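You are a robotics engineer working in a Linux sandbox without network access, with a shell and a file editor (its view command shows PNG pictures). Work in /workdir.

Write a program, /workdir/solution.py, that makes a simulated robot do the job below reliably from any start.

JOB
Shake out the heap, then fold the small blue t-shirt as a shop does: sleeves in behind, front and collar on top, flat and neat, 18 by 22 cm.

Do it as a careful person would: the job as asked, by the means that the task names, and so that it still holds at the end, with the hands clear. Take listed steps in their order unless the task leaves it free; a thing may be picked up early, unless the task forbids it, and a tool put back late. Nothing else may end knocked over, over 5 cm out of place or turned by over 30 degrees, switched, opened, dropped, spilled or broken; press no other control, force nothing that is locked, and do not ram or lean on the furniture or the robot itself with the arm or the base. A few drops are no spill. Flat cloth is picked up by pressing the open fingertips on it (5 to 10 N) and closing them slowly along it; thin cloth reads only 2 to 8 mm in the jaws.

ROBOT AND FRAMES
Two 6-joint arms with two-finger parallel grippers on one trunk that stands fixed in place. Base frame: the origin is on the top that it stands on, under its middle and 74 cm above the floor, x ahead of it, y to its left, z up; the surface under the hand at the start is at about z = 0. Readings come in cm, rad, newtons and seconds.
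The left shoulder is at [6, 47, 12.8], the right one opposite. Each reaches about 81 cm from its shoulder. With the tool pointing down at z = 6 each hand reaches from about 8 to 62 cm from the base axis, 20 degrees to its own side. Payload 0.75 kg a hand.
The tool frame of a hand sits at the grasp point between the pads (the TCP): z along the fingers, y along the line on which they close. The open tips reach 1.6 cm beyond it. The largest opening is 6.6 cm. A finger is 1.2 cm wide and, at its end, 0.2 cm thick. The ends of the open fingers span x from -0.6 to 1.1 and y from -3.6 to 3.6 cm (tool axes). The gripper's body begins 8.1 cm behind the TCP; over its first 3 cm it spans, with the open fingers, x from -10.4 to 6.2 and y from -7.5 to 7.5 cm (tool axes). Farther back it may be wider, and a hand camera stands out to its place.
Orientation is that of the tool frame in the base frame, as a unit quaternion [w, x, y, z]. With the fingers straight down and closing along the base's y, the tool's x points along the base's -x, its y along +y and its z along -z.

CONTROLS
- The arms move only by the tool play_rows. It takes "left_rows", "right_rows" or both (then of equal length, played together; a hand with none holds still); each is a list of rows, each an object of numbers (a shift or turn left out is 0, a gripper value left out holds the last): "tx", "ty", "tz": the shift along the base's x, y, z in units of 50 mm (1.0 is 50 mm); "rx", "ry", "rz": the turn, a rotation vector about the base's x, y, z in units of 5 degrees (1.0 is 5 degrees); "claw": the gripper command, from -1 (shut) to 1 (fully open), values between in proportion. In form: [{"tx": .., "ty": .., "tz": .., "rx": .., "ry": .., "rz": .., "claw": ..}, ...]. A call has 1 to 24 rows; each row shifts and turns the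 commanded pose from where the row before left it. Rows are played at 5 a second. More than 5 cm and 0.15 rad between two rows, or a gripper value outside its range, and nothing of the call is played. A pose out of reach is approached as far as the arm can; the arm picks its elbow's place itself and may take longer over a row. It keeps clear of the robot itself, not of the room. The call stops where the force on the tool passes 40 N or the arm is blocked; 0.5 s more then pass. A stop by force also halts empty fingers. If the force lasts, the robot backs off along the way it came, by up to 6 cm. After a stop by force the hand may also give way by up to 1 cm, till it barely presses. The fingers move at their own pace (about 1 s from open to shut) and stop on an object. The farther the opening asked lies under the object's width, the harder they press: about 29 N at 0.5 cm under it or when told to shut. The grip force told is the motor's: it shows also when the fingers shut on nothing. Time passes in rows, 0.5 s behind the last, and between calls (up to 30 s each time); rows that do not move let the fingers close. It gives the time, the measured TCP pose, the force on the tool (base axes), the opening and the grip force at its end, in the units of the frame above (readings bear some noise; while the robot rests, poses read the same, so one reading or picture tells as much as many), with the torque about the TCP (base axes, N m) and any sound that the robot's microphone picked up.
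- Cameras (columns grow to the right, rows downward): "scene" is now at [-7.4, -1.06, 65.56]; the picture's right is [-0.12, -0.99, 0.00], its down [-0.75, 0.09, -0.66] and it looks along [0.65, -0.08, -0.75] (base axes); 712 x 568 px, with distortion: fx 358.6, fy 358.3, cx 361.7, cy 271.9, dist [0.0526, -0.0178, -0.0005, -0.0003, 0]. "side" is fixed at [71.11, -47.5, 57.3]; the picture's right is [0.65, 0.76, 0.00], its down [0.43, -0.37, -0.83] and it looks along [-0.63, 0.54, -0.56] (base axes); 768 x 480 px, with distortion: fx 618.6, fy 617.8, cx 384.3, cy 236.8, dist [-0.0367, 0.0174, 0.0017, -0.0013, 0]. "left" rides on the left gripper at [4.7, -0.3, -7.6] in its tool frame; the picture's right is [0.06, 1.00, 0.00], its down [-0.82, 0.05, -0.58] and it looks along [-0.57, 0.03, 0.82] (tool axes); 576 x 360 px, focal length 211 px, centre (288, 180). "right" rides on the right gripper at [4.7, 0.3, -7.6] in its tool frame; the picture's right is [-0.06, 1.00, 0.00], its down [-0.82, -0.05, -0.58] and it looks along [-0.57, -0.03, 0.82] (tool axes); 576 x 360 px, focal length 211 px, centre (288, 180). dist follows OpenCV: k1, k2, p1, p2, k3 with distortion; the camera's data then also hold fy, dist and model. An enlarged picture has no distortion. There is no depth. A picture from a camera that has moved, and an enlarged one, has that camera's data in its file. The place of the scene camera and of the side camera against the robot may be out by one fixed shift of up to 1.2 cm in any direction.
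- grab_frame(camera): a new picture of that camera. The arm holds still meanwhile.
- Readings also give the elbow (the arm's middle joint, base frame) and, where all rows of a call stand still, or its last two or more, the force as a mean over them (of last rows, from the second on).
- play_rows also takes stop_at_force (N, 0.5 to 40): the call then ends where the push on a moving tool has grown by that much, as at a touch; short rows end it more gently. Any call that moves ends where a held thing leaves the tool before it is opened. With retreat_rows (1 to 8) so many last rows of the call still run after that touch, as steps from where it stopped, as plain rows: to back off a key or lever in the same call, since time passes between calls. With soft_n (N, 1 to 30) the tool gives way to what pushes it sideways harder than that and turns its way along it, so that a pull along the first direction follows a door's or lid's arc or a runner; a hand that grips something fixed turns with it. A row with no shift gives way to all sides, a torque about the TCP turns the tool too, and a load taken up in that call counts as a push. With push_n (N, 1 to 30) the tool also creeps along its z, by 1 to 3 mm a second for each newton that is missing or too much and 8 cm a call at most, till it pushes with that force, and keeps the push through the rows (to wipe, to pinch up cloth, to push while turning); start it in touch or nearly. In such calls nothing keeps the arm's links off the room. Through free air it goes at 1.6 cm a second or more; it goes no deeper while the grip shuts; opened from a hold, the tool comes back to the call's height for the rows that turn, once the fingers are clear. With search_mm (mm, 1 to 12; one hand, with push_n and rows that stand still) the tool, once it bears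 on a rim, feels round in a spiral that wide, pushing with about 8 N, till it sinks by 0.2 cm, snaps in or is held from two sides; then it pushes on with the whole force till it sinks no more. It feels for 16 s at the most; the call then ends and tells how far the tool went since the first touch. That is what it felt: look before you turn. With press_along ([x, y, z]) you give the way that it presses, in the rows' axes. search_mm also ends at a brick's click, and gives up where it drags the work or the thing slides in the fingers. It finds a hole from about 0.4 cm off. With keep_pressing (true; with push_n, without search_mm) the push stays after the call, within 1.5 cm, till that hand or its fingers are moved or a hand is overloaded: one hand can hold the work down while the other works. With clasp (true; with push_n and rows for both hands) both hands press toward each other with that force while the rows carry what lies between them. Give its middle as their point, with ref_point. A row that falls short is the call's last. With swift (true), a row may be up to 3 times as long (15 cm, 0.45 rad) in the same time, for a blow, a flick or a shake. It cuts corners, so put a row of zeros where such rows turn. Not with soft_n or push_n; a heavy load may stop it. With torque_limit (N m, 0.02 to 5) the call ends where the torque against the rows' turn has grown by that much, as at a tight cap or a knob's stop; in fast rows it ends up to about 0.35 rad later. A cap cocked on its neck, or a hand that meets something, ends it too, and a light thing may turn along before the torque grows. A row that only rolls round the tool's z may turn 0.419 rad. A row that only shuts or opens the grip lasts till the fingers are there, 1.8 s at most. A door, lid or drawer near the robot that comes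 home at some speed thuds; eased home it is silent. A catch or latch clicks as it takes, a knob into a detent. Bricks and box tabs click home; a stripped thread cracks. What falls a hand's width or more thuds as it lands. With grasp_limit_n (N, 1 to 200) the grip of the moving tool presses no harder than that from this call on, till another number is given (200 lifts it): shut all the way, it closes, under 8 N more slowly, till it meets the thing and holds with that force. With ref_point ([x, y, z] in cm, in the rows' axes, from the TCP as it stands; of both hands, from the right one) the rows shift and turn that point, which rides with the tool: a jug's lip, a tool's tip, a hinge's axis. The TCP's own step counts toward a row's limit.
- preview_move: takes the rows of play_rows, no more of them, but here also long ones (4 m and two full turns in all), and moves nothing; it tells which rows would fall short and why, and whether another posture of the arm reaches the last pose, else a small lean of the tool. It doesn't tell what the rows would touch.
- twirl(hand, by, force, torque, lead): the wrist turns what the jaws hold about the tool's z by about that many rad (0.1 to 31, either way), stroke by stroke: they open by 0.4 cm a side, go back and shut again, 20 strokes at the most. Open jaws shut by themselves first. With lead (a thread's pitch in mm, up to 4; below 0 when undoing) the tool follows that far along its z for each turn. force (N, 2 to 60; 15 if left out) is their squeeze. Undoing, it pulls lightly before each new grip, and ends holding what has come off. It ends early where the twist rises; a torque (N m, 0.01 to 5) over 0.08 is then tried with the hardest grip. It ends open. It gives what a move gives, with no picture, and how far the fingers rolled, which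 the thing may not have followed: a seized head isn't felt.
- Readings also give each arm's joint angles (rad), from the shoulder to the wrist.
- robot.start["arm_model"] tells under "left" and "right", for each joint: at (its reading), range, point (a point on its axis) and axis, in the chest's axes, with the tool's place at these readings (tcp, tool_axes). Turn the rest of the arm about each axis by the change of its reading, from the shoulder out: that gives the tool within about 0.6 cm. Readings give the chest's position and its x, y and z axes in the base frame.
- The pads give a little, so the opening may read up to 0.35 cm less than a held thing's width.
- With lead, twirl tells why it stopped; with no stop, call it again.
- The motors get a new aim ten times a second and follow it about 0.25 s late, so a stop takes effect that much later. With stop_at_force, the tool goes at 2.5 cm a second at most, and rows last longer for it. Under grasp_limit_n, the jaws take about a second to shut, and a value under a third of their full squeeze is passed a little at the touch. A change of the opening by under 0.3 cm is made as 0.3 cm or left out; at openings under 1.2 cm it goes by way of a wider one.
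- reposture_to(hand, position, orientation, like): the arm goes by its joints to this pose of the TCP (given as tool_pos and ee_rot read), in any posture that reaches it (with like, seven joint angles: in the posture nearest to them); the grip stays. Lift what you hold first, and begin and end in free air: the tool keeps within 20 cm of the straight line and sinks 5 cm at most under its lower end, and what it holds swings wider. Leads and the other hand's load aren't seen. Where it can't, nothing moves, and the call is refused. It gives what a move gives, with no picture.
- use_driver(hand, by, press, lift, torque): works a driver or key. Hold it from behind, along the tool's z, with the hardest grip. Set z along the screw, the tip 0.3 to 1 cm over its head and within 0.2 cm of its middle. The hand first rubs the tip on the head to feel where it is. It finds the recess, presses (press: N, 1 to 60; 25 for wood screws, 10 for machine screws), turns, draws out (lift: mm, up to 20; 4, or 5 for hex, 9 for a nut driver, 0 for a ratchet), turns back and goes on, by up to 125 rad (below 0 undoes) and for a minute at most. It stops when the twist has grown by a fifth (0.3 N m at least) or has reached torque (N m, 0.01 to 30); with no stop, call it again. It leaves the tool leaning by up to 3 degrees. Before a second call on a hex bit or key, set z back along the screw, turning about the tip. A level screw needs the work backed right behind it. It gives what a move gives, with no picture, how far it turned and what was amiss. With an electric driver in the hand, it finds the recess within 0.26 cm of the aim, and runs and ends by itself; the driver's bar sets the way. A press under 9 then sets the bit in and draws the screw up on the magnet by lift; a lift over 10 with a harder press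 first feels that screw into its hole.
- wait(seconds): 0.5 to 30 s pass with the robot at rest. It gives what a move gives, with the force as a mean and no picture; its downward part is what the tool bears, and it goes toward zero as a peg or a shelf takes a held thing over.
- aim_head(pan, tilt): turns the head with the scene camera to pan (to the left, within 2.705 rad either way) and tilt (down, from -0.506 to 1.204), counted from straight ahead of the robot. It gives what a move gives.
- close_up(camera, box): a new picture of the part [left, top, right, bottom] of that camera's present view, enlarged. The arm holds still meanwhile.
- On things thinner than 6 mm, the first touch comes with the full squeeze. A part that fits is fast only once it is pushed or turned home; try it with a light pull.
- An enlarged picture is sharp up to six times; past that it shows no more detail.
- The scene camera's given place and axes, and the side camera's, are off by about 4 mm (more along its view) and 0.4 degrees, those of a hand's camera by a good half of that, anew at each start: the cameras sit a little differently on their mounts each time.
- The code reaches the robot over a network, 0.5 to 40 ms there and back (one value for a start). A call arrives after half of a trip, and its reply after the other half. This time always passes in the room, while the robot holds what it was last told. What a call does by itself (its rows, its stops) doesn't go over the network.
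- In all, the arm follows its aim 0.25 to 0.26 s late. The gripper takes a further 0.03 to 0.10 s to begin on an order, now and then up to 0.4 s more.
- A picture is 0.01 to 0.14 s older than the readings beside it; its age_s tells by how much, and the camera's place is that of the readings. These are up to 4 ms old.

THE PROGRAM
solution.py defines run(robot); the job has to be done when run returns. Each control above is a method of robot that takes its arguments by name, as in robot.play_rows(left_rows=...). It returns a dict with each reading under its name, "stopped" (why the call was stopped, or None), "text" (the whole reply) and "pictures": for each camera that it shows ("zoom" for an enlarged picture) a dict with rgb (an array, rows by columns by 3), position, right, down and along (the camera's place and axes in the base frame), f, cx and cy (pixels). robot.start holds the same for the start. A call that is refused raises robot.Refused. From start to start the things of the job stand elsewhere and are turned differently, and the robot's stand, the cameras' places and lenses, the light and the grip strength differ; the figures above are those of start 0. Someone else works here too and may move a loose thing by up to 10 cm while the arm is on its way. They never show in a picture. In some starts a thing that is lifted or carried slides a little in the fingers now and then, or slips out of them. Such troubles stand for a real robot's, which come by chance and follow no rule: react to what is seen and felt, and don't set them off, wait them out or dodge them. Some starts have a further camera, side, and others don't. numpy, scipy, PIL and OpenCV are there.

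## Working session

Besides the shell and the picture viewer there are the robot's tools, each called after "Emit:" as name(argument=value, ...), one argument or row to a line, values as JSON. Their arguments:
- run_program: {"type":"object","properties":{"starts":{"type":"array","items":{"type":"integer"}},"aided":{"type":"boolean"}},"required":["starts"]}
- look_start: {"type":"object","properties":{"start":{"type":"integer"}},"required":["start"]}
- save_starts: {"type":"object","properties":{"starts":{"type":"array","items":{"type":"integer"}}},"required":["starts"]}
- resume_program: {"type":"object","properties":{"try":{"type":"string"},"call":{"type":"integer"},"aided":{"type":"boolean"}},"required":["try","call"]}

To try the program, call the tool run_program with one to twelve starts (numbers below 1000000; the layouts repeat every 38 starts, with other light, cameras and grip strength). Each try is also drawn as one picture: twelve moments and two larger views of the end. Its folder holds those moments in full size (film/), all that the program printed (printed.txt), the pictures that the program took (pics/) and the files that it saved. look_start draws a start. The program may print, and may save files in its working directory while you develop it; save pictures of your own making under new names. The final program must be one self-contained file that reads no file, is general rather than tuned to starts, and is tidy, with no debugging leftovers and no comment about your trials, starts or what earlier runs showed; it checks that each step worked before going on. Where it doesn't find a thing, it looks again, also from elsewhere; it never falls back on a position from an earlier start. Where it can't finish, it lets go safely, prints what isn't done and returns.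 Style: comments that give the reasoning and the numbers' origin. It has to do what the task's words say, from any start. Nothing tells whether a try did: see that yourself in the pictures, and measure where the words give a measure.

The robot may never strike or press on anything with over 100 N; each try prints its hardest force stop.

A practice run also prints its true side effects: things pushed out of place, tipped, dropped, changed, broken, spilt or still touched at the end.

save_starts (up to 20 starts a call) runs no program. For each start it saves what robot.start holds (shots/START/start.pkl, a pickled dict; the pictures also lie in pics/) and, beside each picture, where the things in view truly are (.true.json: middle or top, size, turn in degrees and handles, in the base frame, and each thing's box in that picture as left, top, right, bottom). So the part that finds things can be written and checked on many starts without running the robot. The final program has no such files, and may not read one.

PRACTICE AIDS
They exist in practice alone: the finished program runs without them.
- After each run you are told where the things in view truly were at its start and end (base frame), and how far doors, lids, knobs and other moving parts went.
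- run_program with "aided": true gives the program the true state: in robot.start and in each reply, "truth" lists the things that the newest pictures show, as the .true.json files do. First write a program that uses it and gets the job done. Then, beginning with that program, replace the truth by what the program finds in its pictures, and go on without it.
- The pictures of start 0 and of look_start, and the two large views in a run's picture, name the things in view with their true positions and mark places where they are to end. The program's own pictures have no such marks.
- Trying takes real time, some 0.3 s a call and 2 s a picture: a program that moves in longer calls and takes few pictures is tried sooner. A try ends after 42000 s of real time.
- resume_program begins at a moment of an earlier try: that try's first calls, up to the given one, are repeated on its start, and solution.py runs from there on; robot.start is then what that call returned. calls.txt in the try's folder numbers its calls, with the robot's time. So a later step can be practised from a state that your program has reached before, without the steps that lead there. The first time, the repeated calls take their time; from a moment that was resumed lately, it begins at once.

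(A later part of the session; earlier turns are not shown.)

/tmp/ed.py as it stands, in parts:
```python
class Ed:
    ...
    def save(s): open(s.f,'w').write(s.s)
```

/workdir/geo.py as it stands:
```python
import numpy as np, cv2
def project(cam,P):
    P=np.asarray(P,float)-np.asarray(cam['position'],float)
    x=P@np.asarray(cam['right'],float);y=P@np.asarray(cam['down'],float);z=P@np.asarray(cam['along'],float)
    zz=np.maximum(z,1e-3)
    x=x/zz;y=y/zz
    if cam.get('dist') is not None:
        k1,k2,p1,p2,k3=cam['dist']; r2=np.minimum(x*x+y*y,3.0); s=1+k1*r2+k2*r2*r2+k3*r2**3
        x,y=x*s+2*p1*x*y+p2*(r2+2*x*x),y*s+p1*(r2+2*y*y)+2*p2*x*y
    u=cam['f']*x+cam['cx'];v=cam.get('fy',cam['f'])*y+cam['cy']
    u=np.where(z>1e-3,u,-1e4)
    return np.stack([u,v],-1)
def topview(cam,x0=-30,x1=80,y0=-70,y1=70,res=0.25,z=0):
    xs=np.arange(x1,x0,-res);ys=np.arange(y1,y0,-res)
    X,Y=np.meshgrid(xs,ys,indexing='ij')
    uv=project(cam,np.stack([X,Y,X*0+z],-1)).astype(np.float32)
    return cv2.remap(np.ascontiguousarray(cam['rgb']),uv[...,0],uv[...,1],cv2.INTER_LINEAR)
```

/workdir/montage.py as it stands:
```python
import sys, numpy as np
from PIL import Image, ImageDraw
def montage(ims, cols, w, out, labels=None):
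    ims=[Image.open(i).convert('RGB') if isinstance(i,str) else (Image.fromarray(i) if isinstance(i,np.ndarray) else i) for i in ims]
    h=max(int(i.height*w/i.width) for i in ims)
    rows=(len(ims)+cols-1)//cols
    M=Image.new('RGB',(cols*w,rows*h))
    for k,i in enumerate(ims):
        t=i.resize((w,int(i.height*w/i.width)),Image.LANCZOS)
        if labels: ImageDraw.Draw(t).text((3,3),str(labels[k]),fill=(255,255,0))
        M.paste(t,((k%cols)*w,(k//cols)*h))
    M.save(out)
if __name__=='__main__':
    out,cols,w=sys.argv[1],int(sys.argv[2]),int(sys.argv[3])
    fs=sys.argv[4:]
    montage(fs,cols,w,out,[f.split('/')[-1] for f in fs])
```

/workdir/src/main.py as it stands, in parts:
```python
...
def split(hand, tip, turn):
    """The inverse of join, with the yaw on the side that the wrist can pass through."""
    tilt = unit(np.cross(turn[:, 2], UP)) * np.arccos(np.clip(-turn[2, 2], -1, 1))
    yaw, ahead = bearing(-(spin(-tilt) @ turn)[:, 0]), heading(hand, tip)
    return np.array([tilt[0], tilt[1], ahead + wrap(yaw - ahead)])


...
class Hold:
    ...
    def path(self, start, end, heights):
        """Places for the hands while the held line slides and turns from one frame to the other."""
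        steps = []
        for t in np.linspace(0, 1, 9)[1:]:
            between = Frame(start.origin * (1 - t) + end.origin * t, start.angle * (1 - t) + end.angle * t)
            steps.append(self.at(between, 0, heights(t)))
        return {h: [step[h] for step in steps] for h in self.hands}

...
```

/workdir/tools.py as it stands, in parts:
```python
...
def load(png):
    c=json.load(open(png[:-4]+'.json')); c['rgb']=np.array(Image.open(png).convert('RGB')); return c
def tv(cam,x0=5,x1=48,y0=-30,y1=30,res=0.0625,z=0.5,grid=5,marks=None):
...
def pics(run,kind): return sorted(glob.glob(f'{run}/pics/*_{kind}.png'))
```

View /workdir/v/a.png

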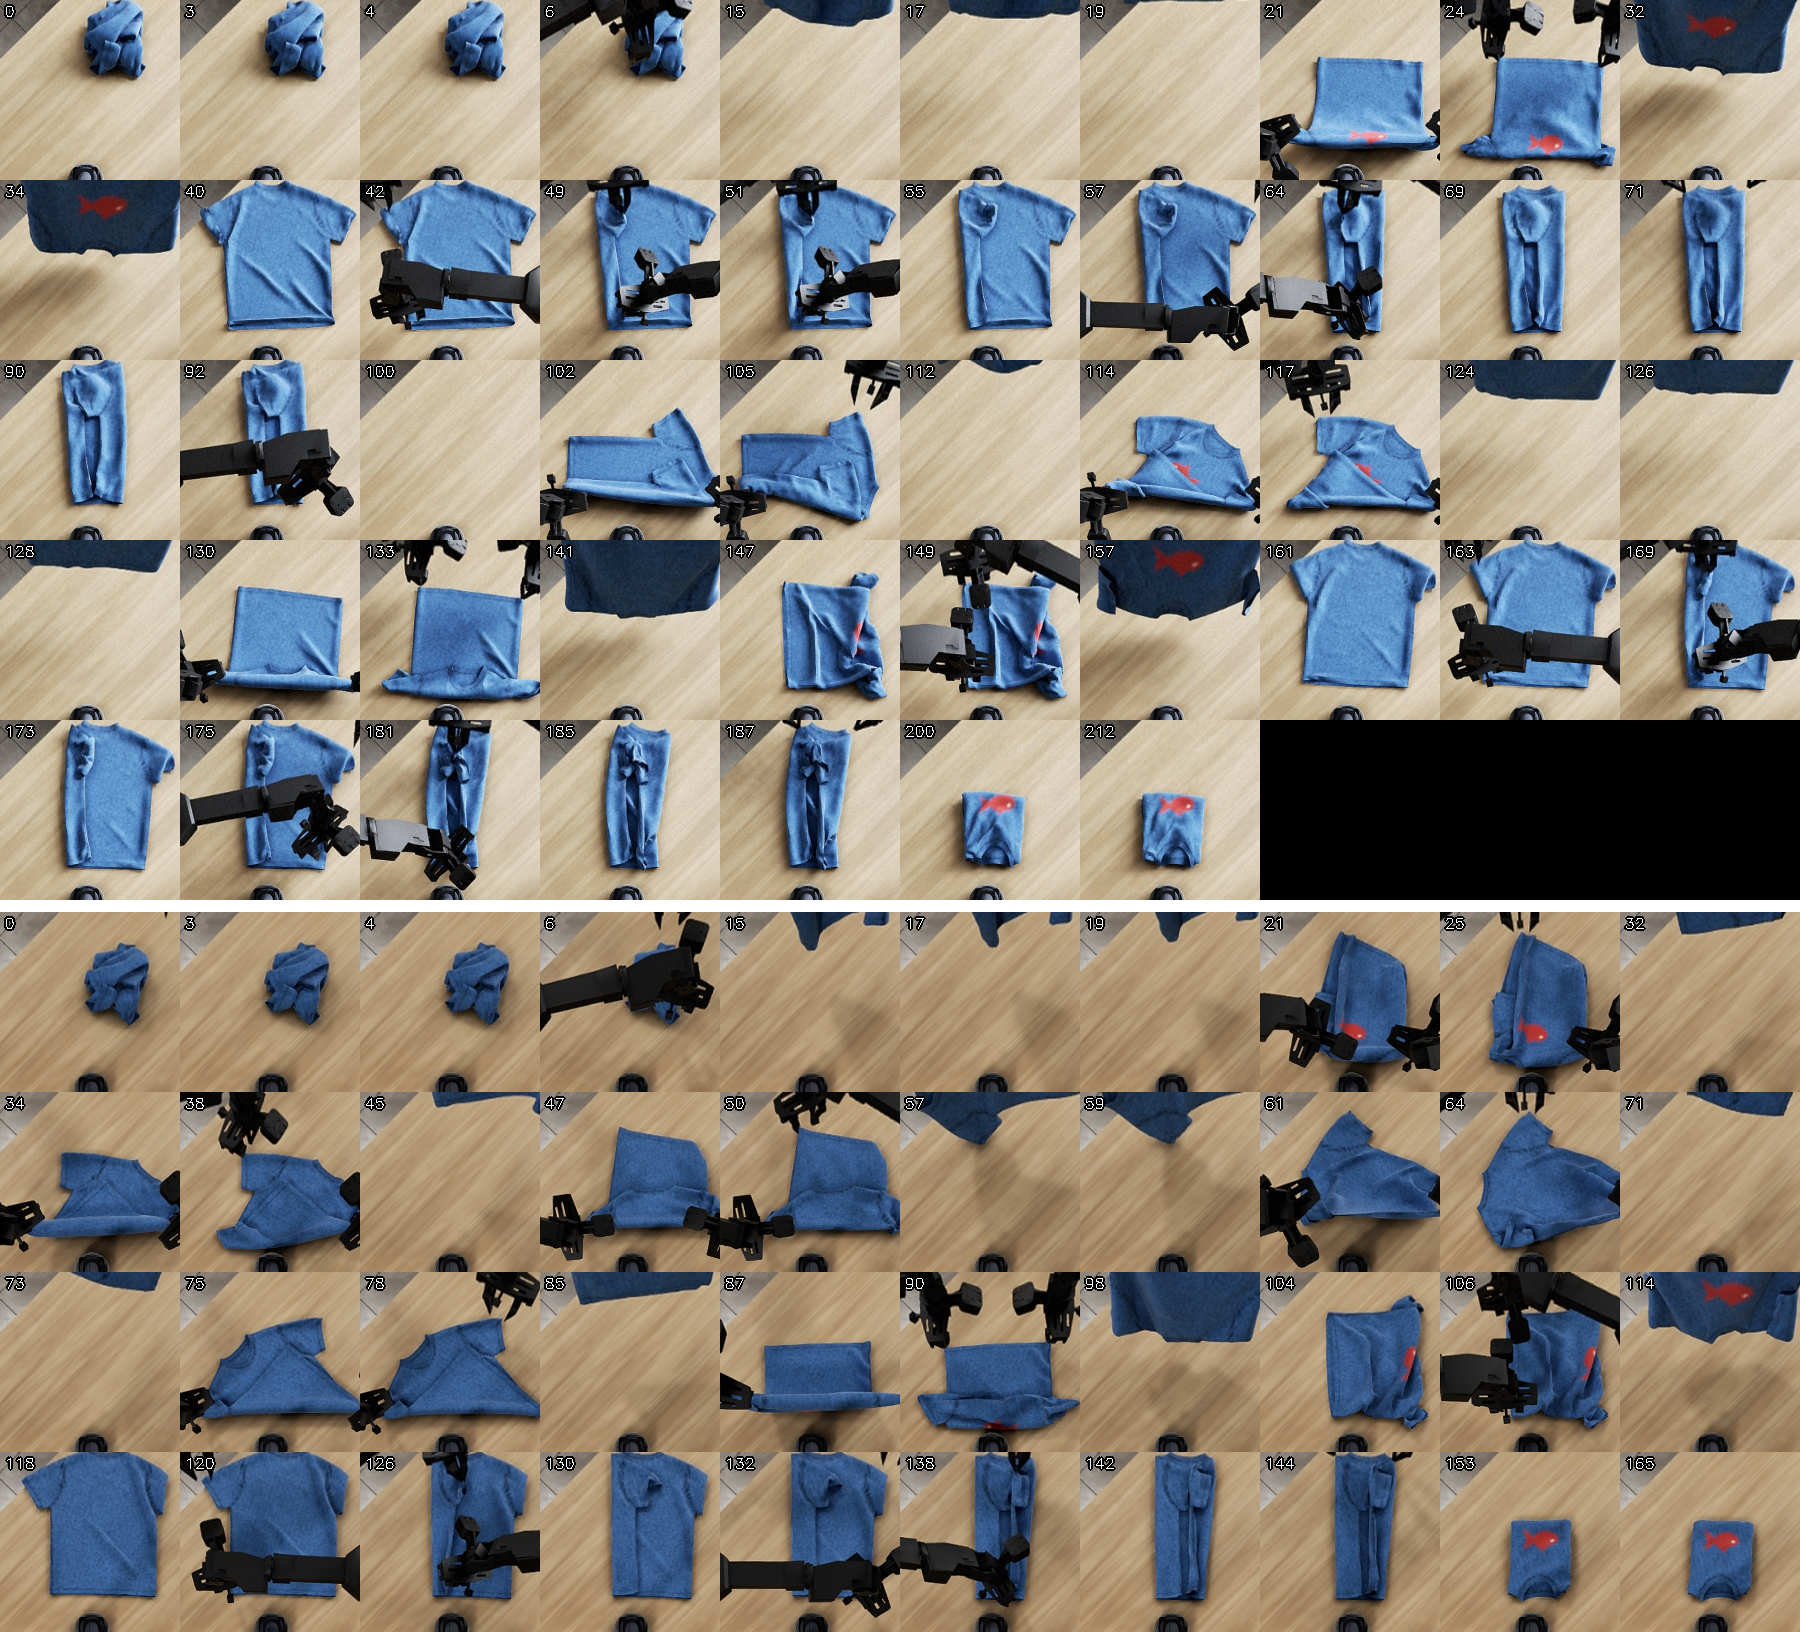

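View /workdir/v/sheet_2035.png

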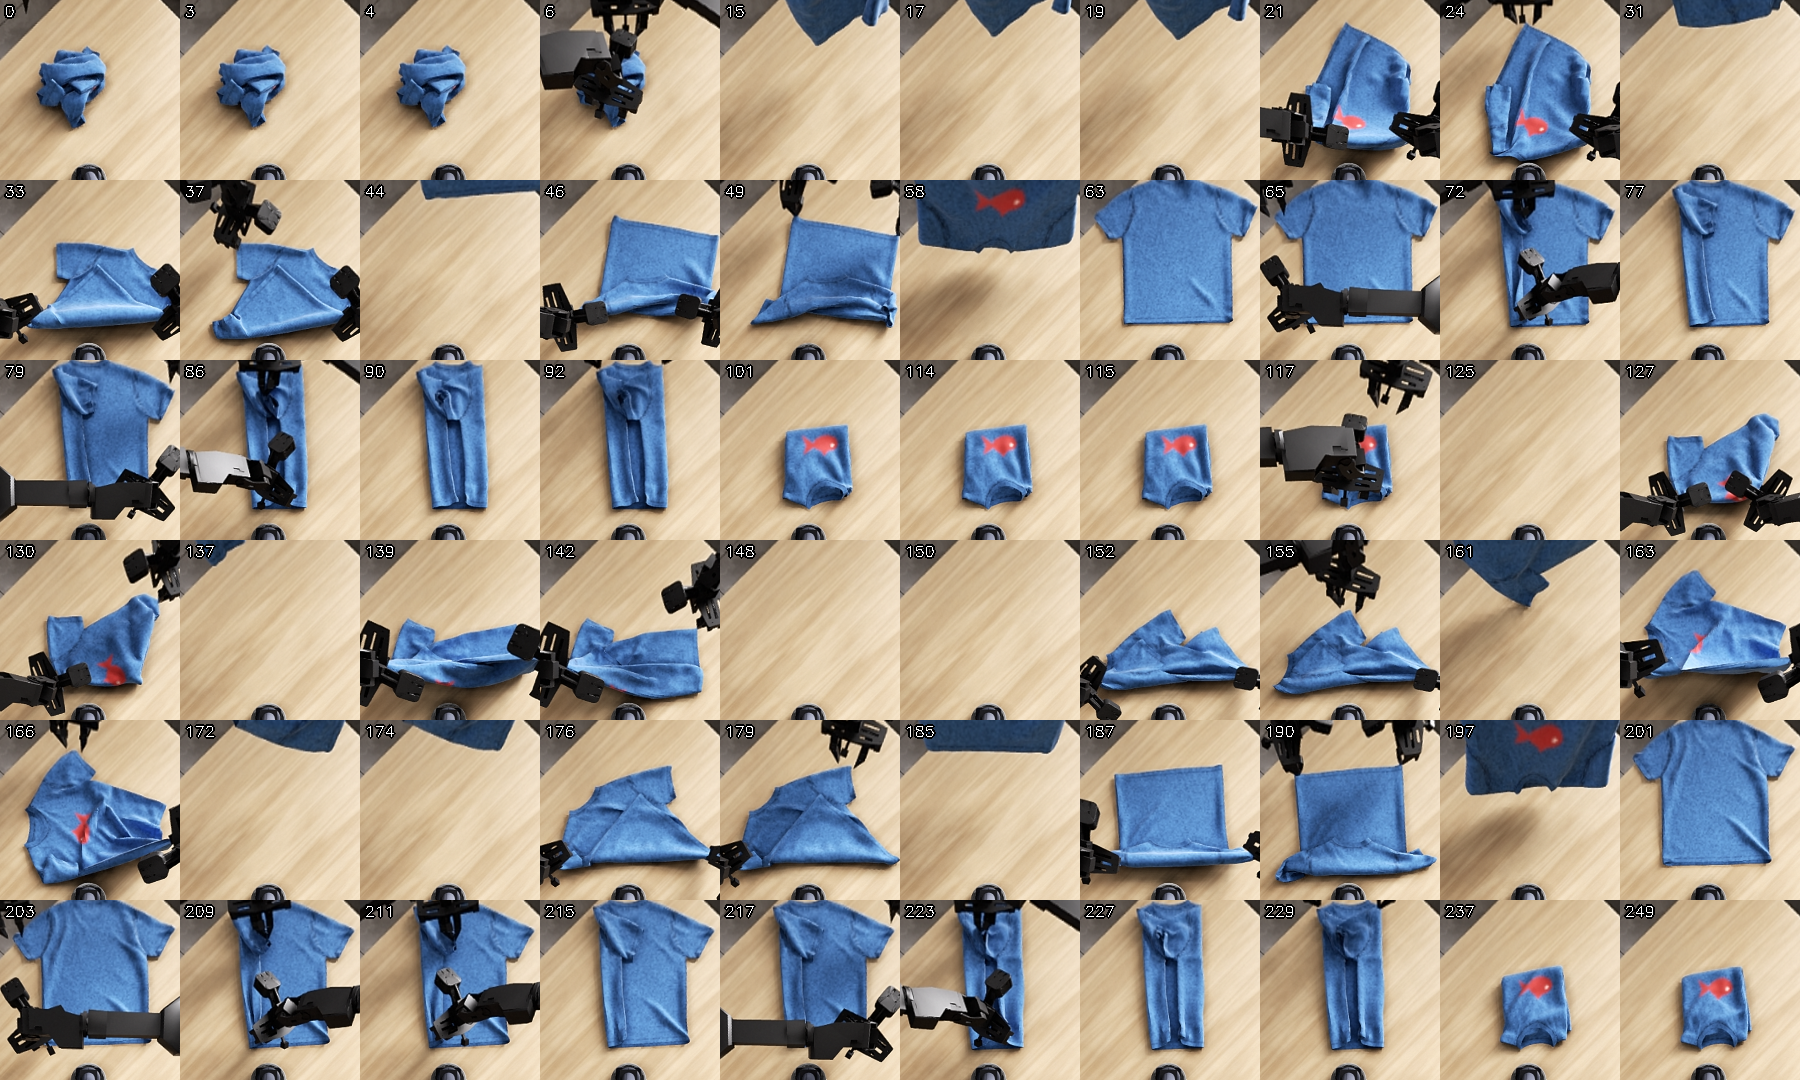

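View /workdir/v/sheet_2036.png

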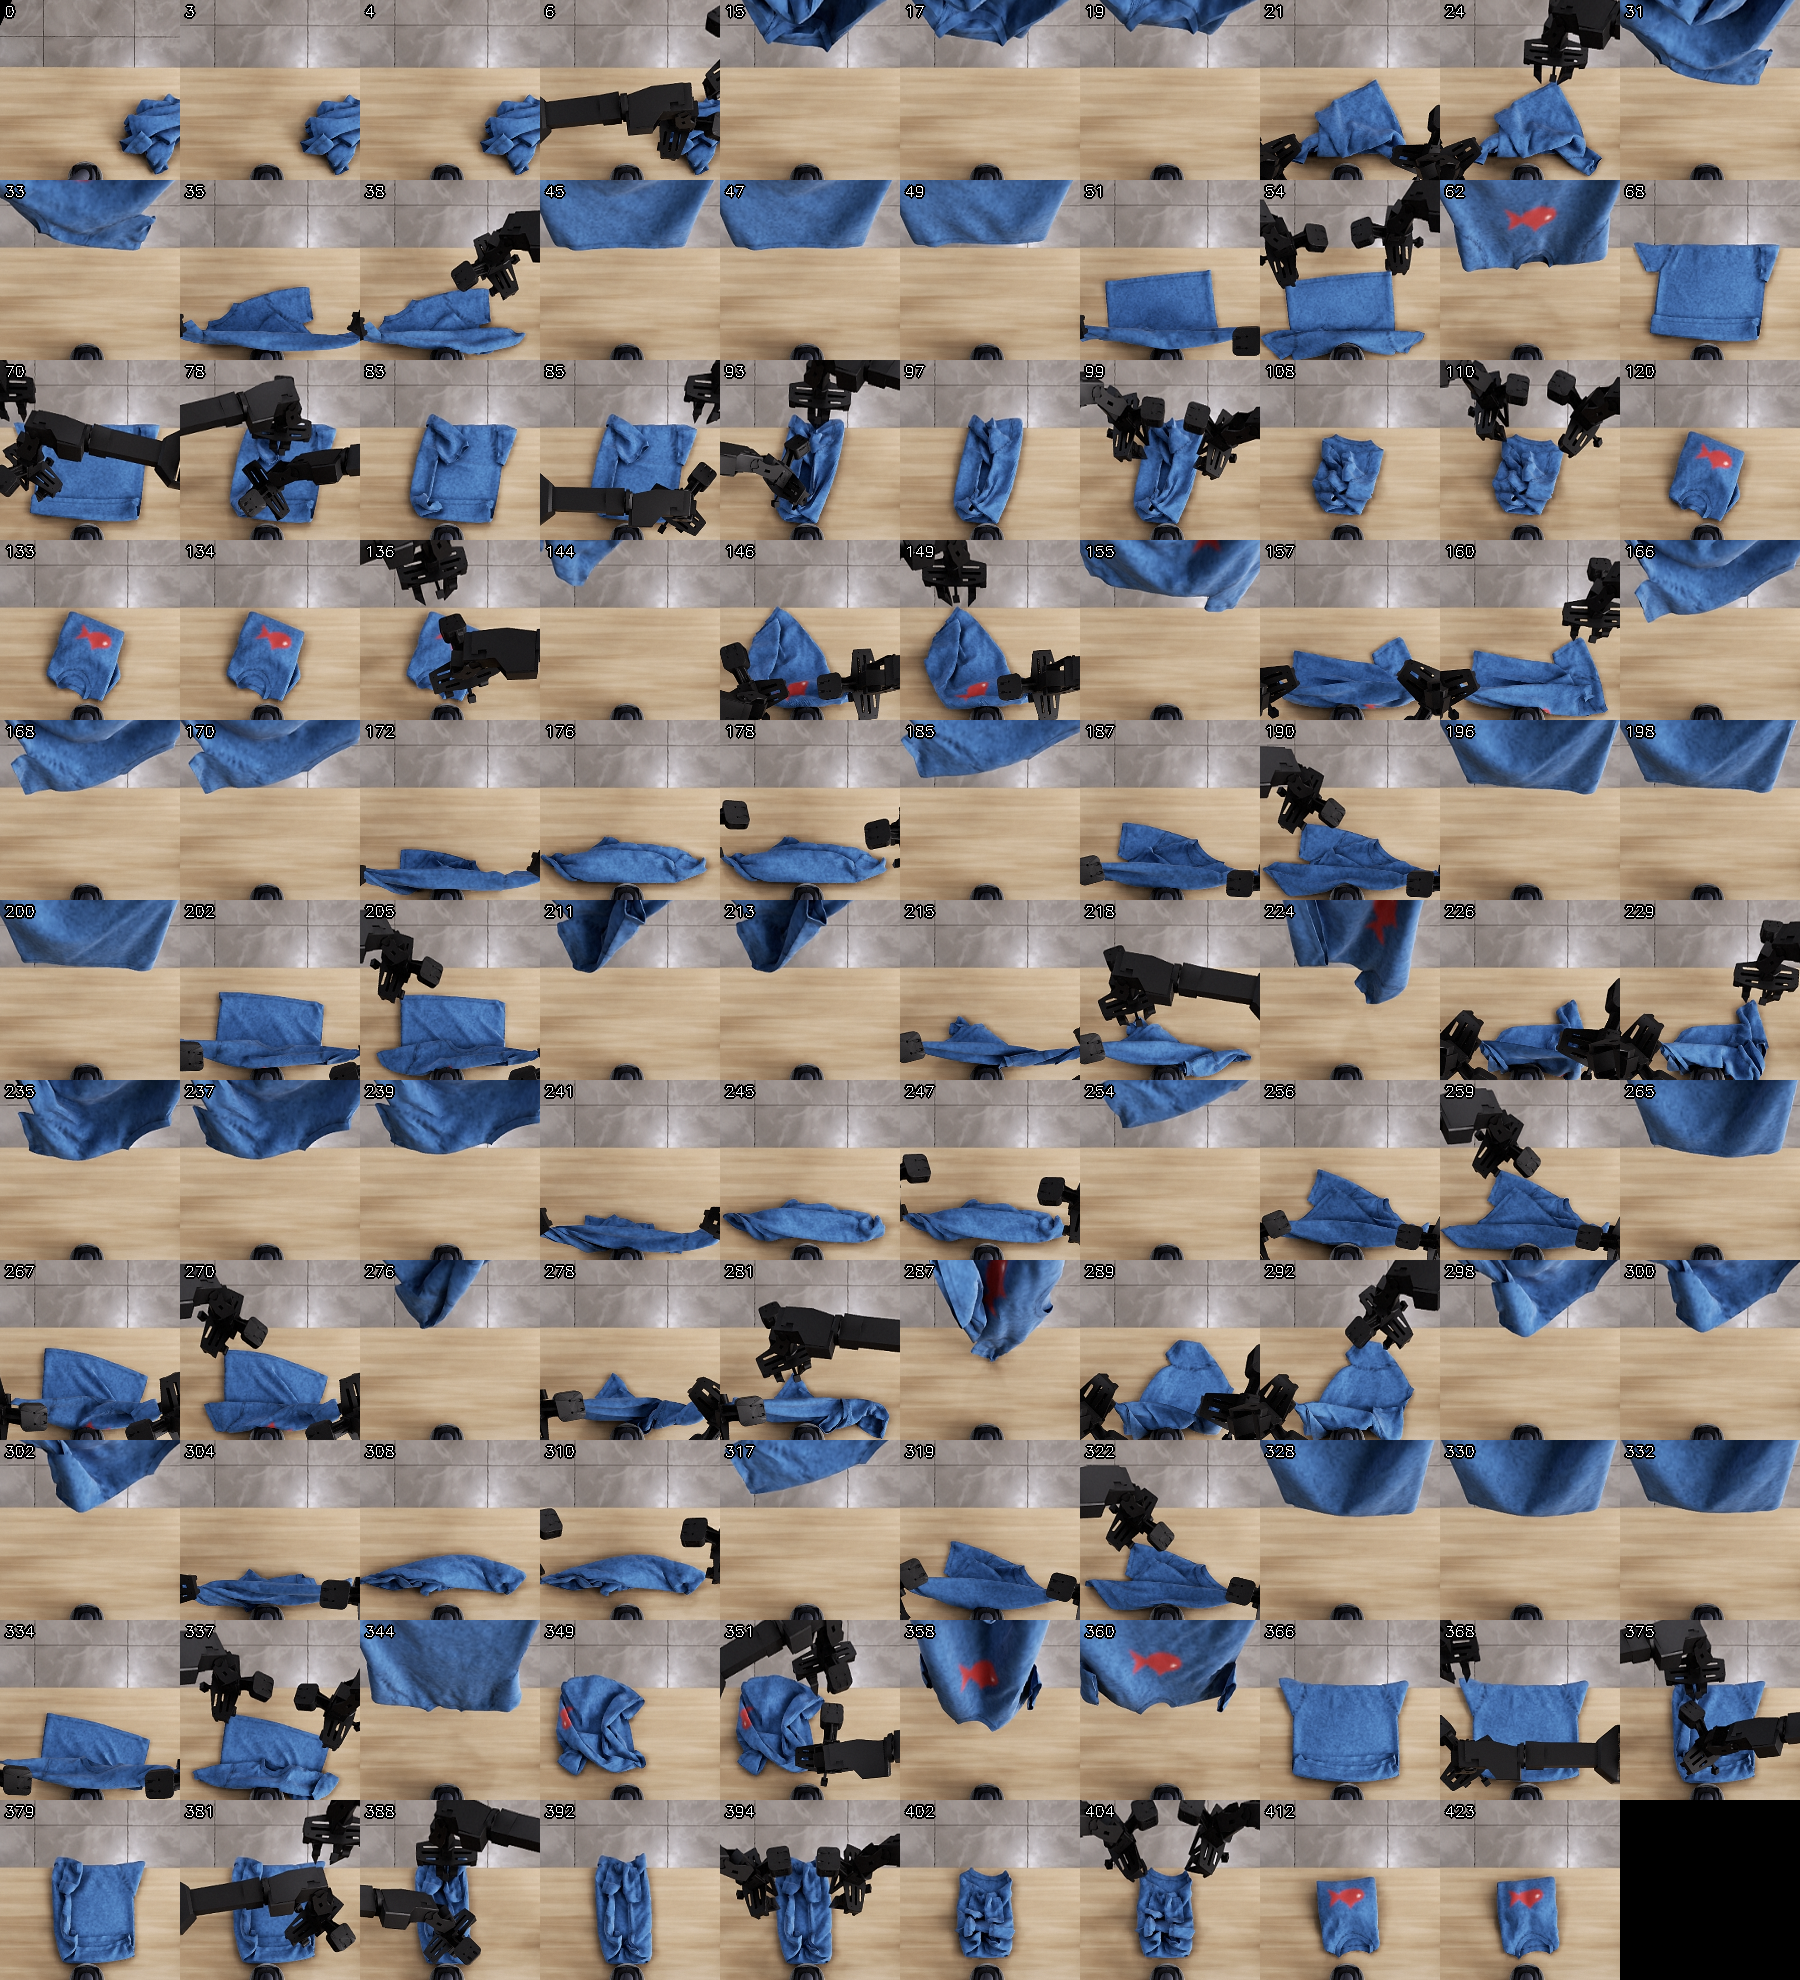

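```bash
cd /workdir && python3 - <<'EOF'
import glob,os,numpy as np,cv2
from PIL import Image
import tools
rows=[]
for run in sorted(glob.glob('runs/024_start*')):
    ps=[os.path.basename(p)[:-4].split('_') for p in sorted(glob.glob(run+'/pics/*.png'))]
    seen=set(); again=[]
    for n,k in ps:
        if n=='000': continue
        if k=='scene': seen=set()
        elif k in seen: again.append(f'{k}@{n}')
        else: seen.add(k)
    print(run[-4:],'repeated pinches:',again)
    if run[-4:] in ('2034','2035','2036','2039'): continue
    T=[tools.tv(tools.load(p),0,60,-30,30,res=0.6,z=0.5,grid=0)[:100,:100].copy() for p in tools.pics(run,'scene')[2:]]
    cv2.putText(T[0],run[-4:],(2,14),0,0.5,(0,0,0),2)
    while len(T)%17: T.append(T[0]*0)
    rows+=[np.hstack(T[i:i+17]) for i in range(0,len(T),17)]
Image.fromarray(np.vstack(rows)).save('v/a.png')
EOF
```

```text
2034 repeated pinches: ['right@078', 'right@083', 'right@193']
2035 repeated pinches: []
2036 repeated pinches: []
2037 repeated pinches: []
2038 repeated pinches: ['right@074']
2039 repeated pinches: []
2040 repeated pinches: []
2041 repeated pinches: []
2042 repeated pinches: []
2043 repeated pinches: []
2044 repeated pinches: []
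2045 repeated pinches: []
```

View /workdir/v/a.png

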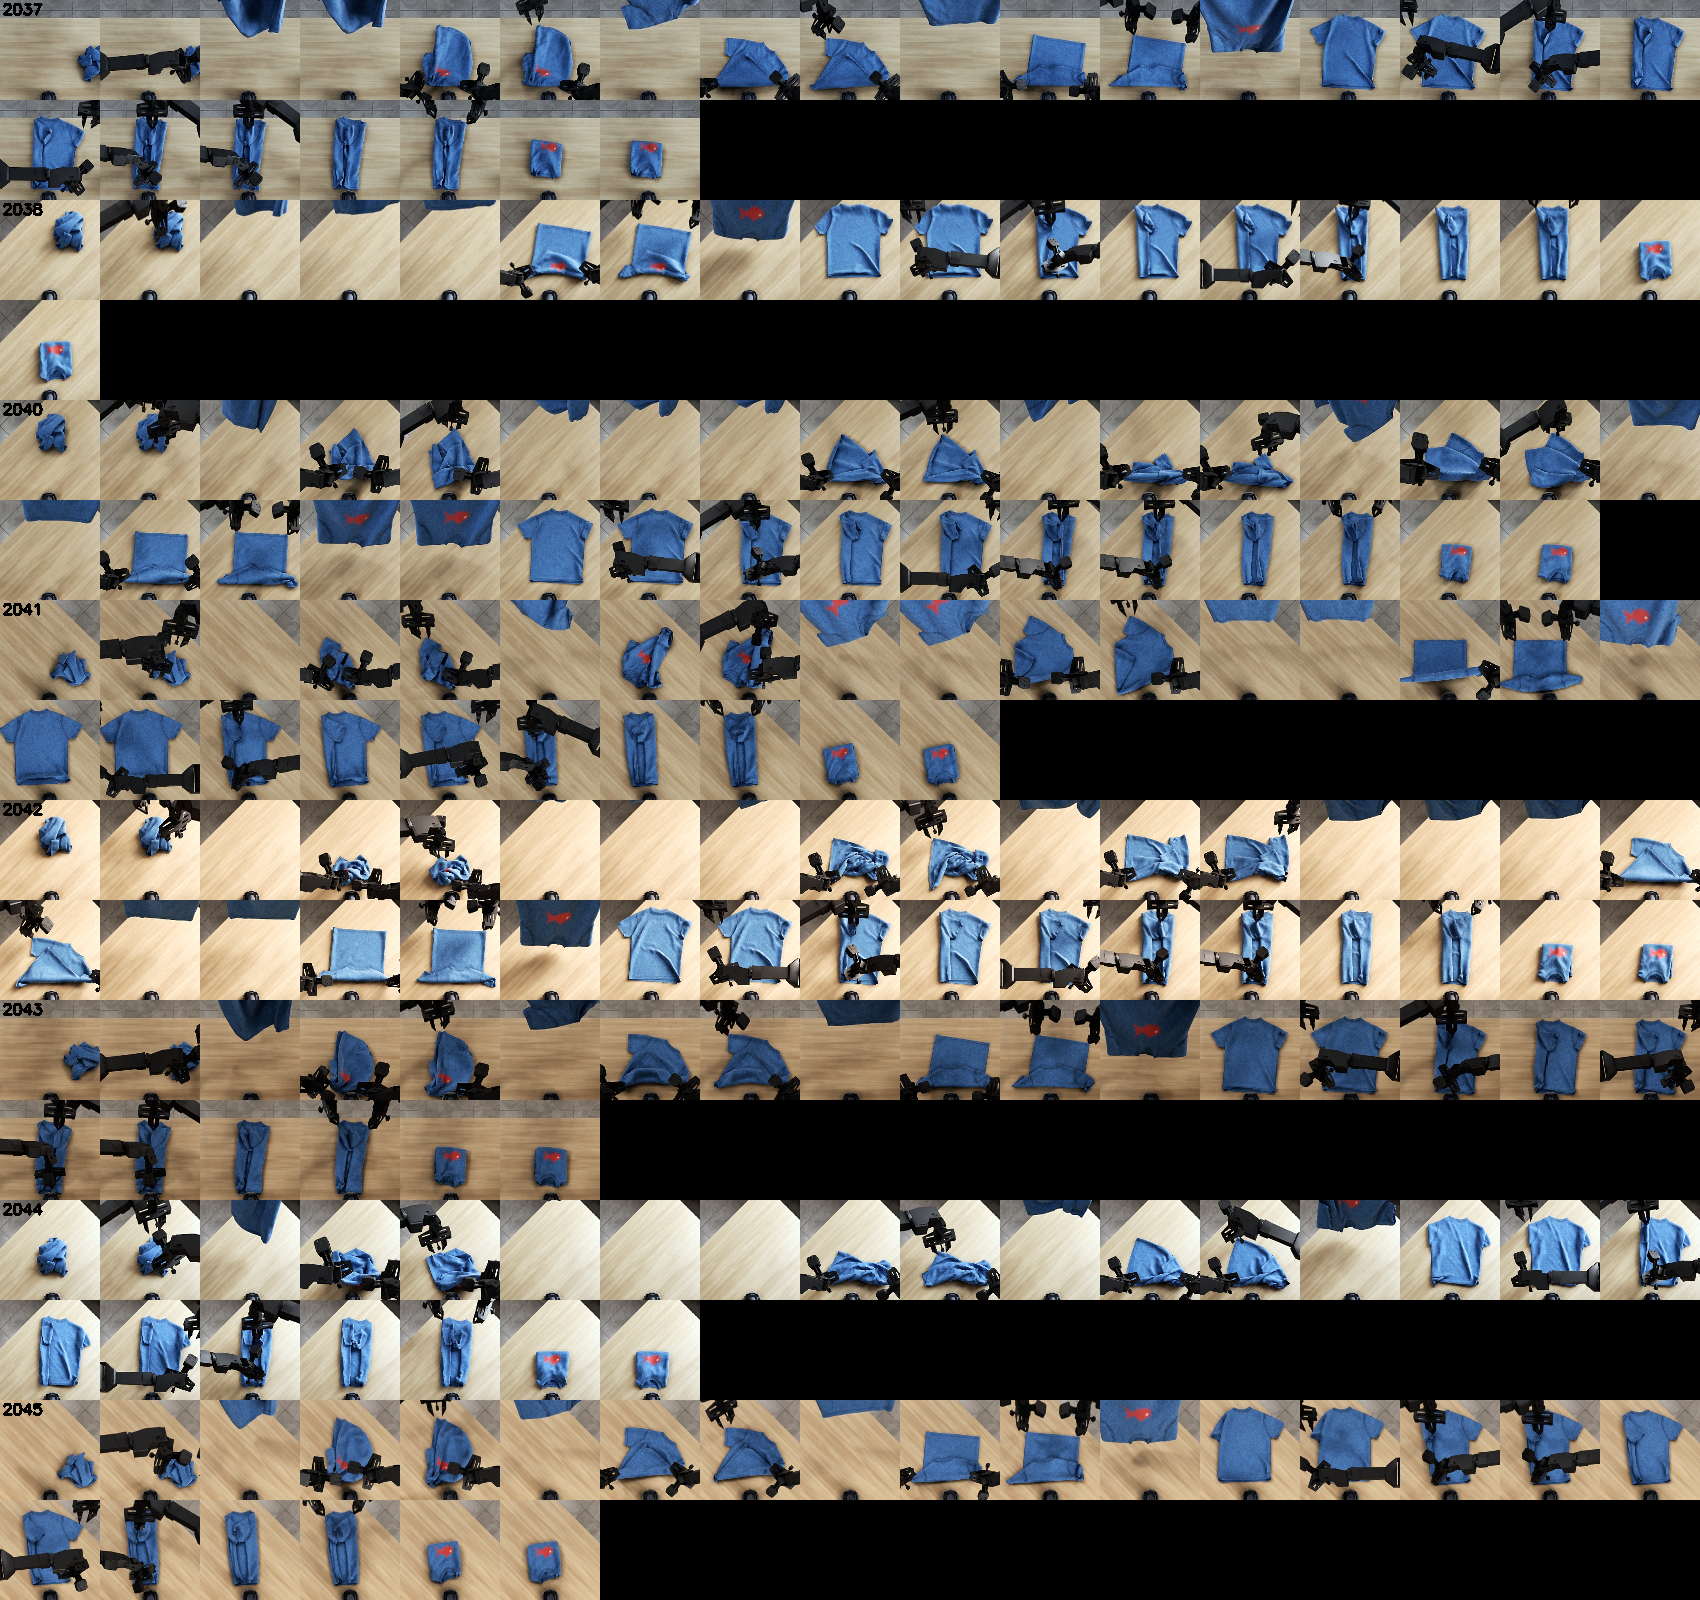

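View /workdir/runs/024_start2036/film.png

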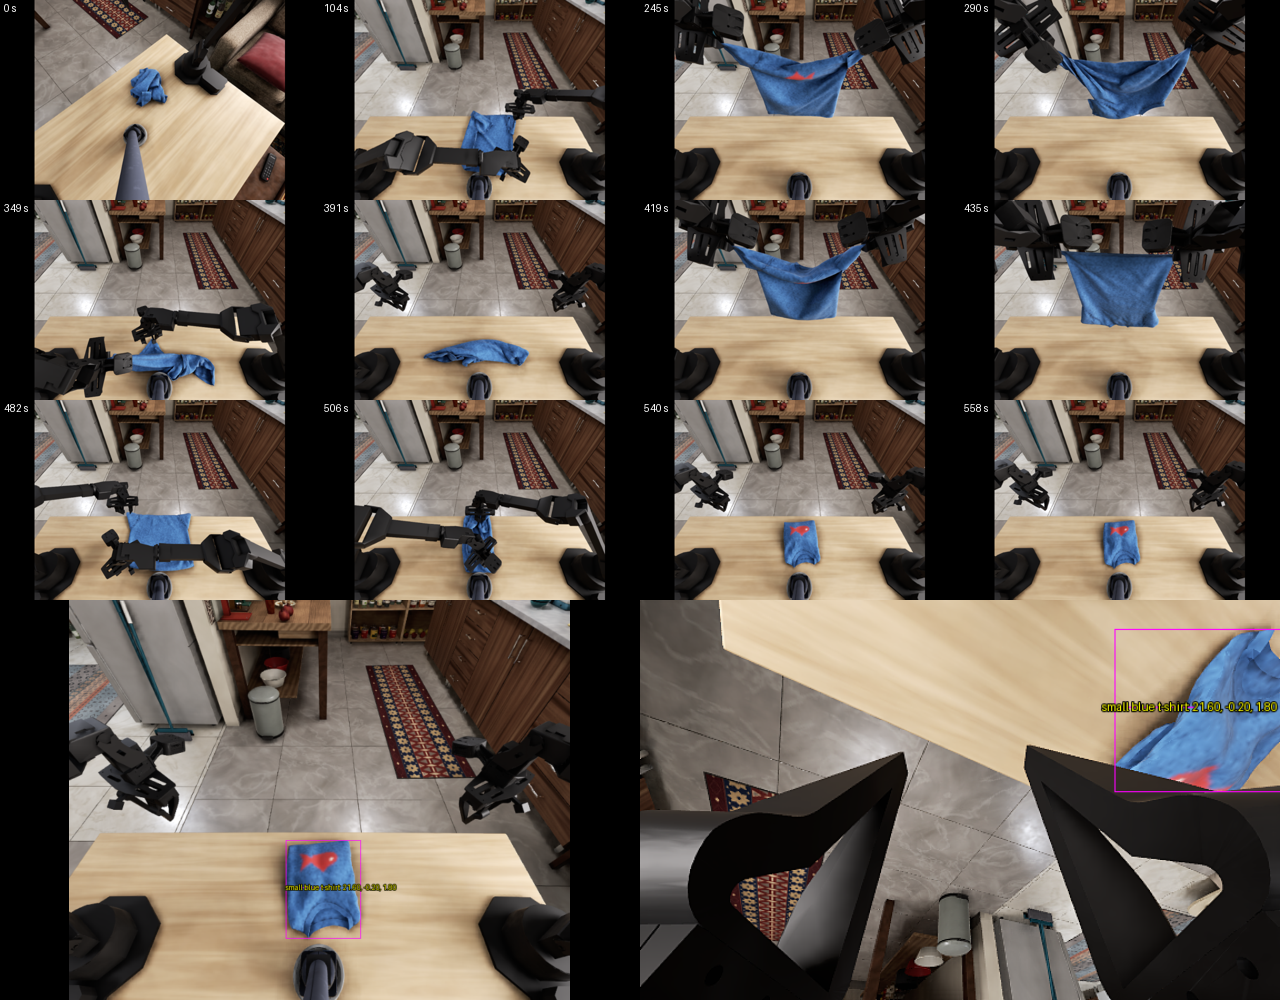

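```bash
cd /workdir && cmp solution.py runs/024_start2045/solution.py && python3 -m py_compile solution.py && echo "same as tried, compiles"; grep -nE "open\(|truth|LOG|DEV|pickle|imwrite|\.save|exec\(" solution.py; grep -niE "#.*\b(trial|tried|earlier run|layout|start [0-9]|practice)" solution.py; grep -nE "^(import|from) |print\(" solution.py
```

```text
same as tried, compiles
12:from collections import namedtuple
14:import cv2
15:import numpy as np
16:from scipy import ndimage
17:from scipy.spatial.transform import Rotation
1308:    print("Not done: " + "; ".join(flaws) + "." if flaws else "The shirt is shaken out and folded.")
```

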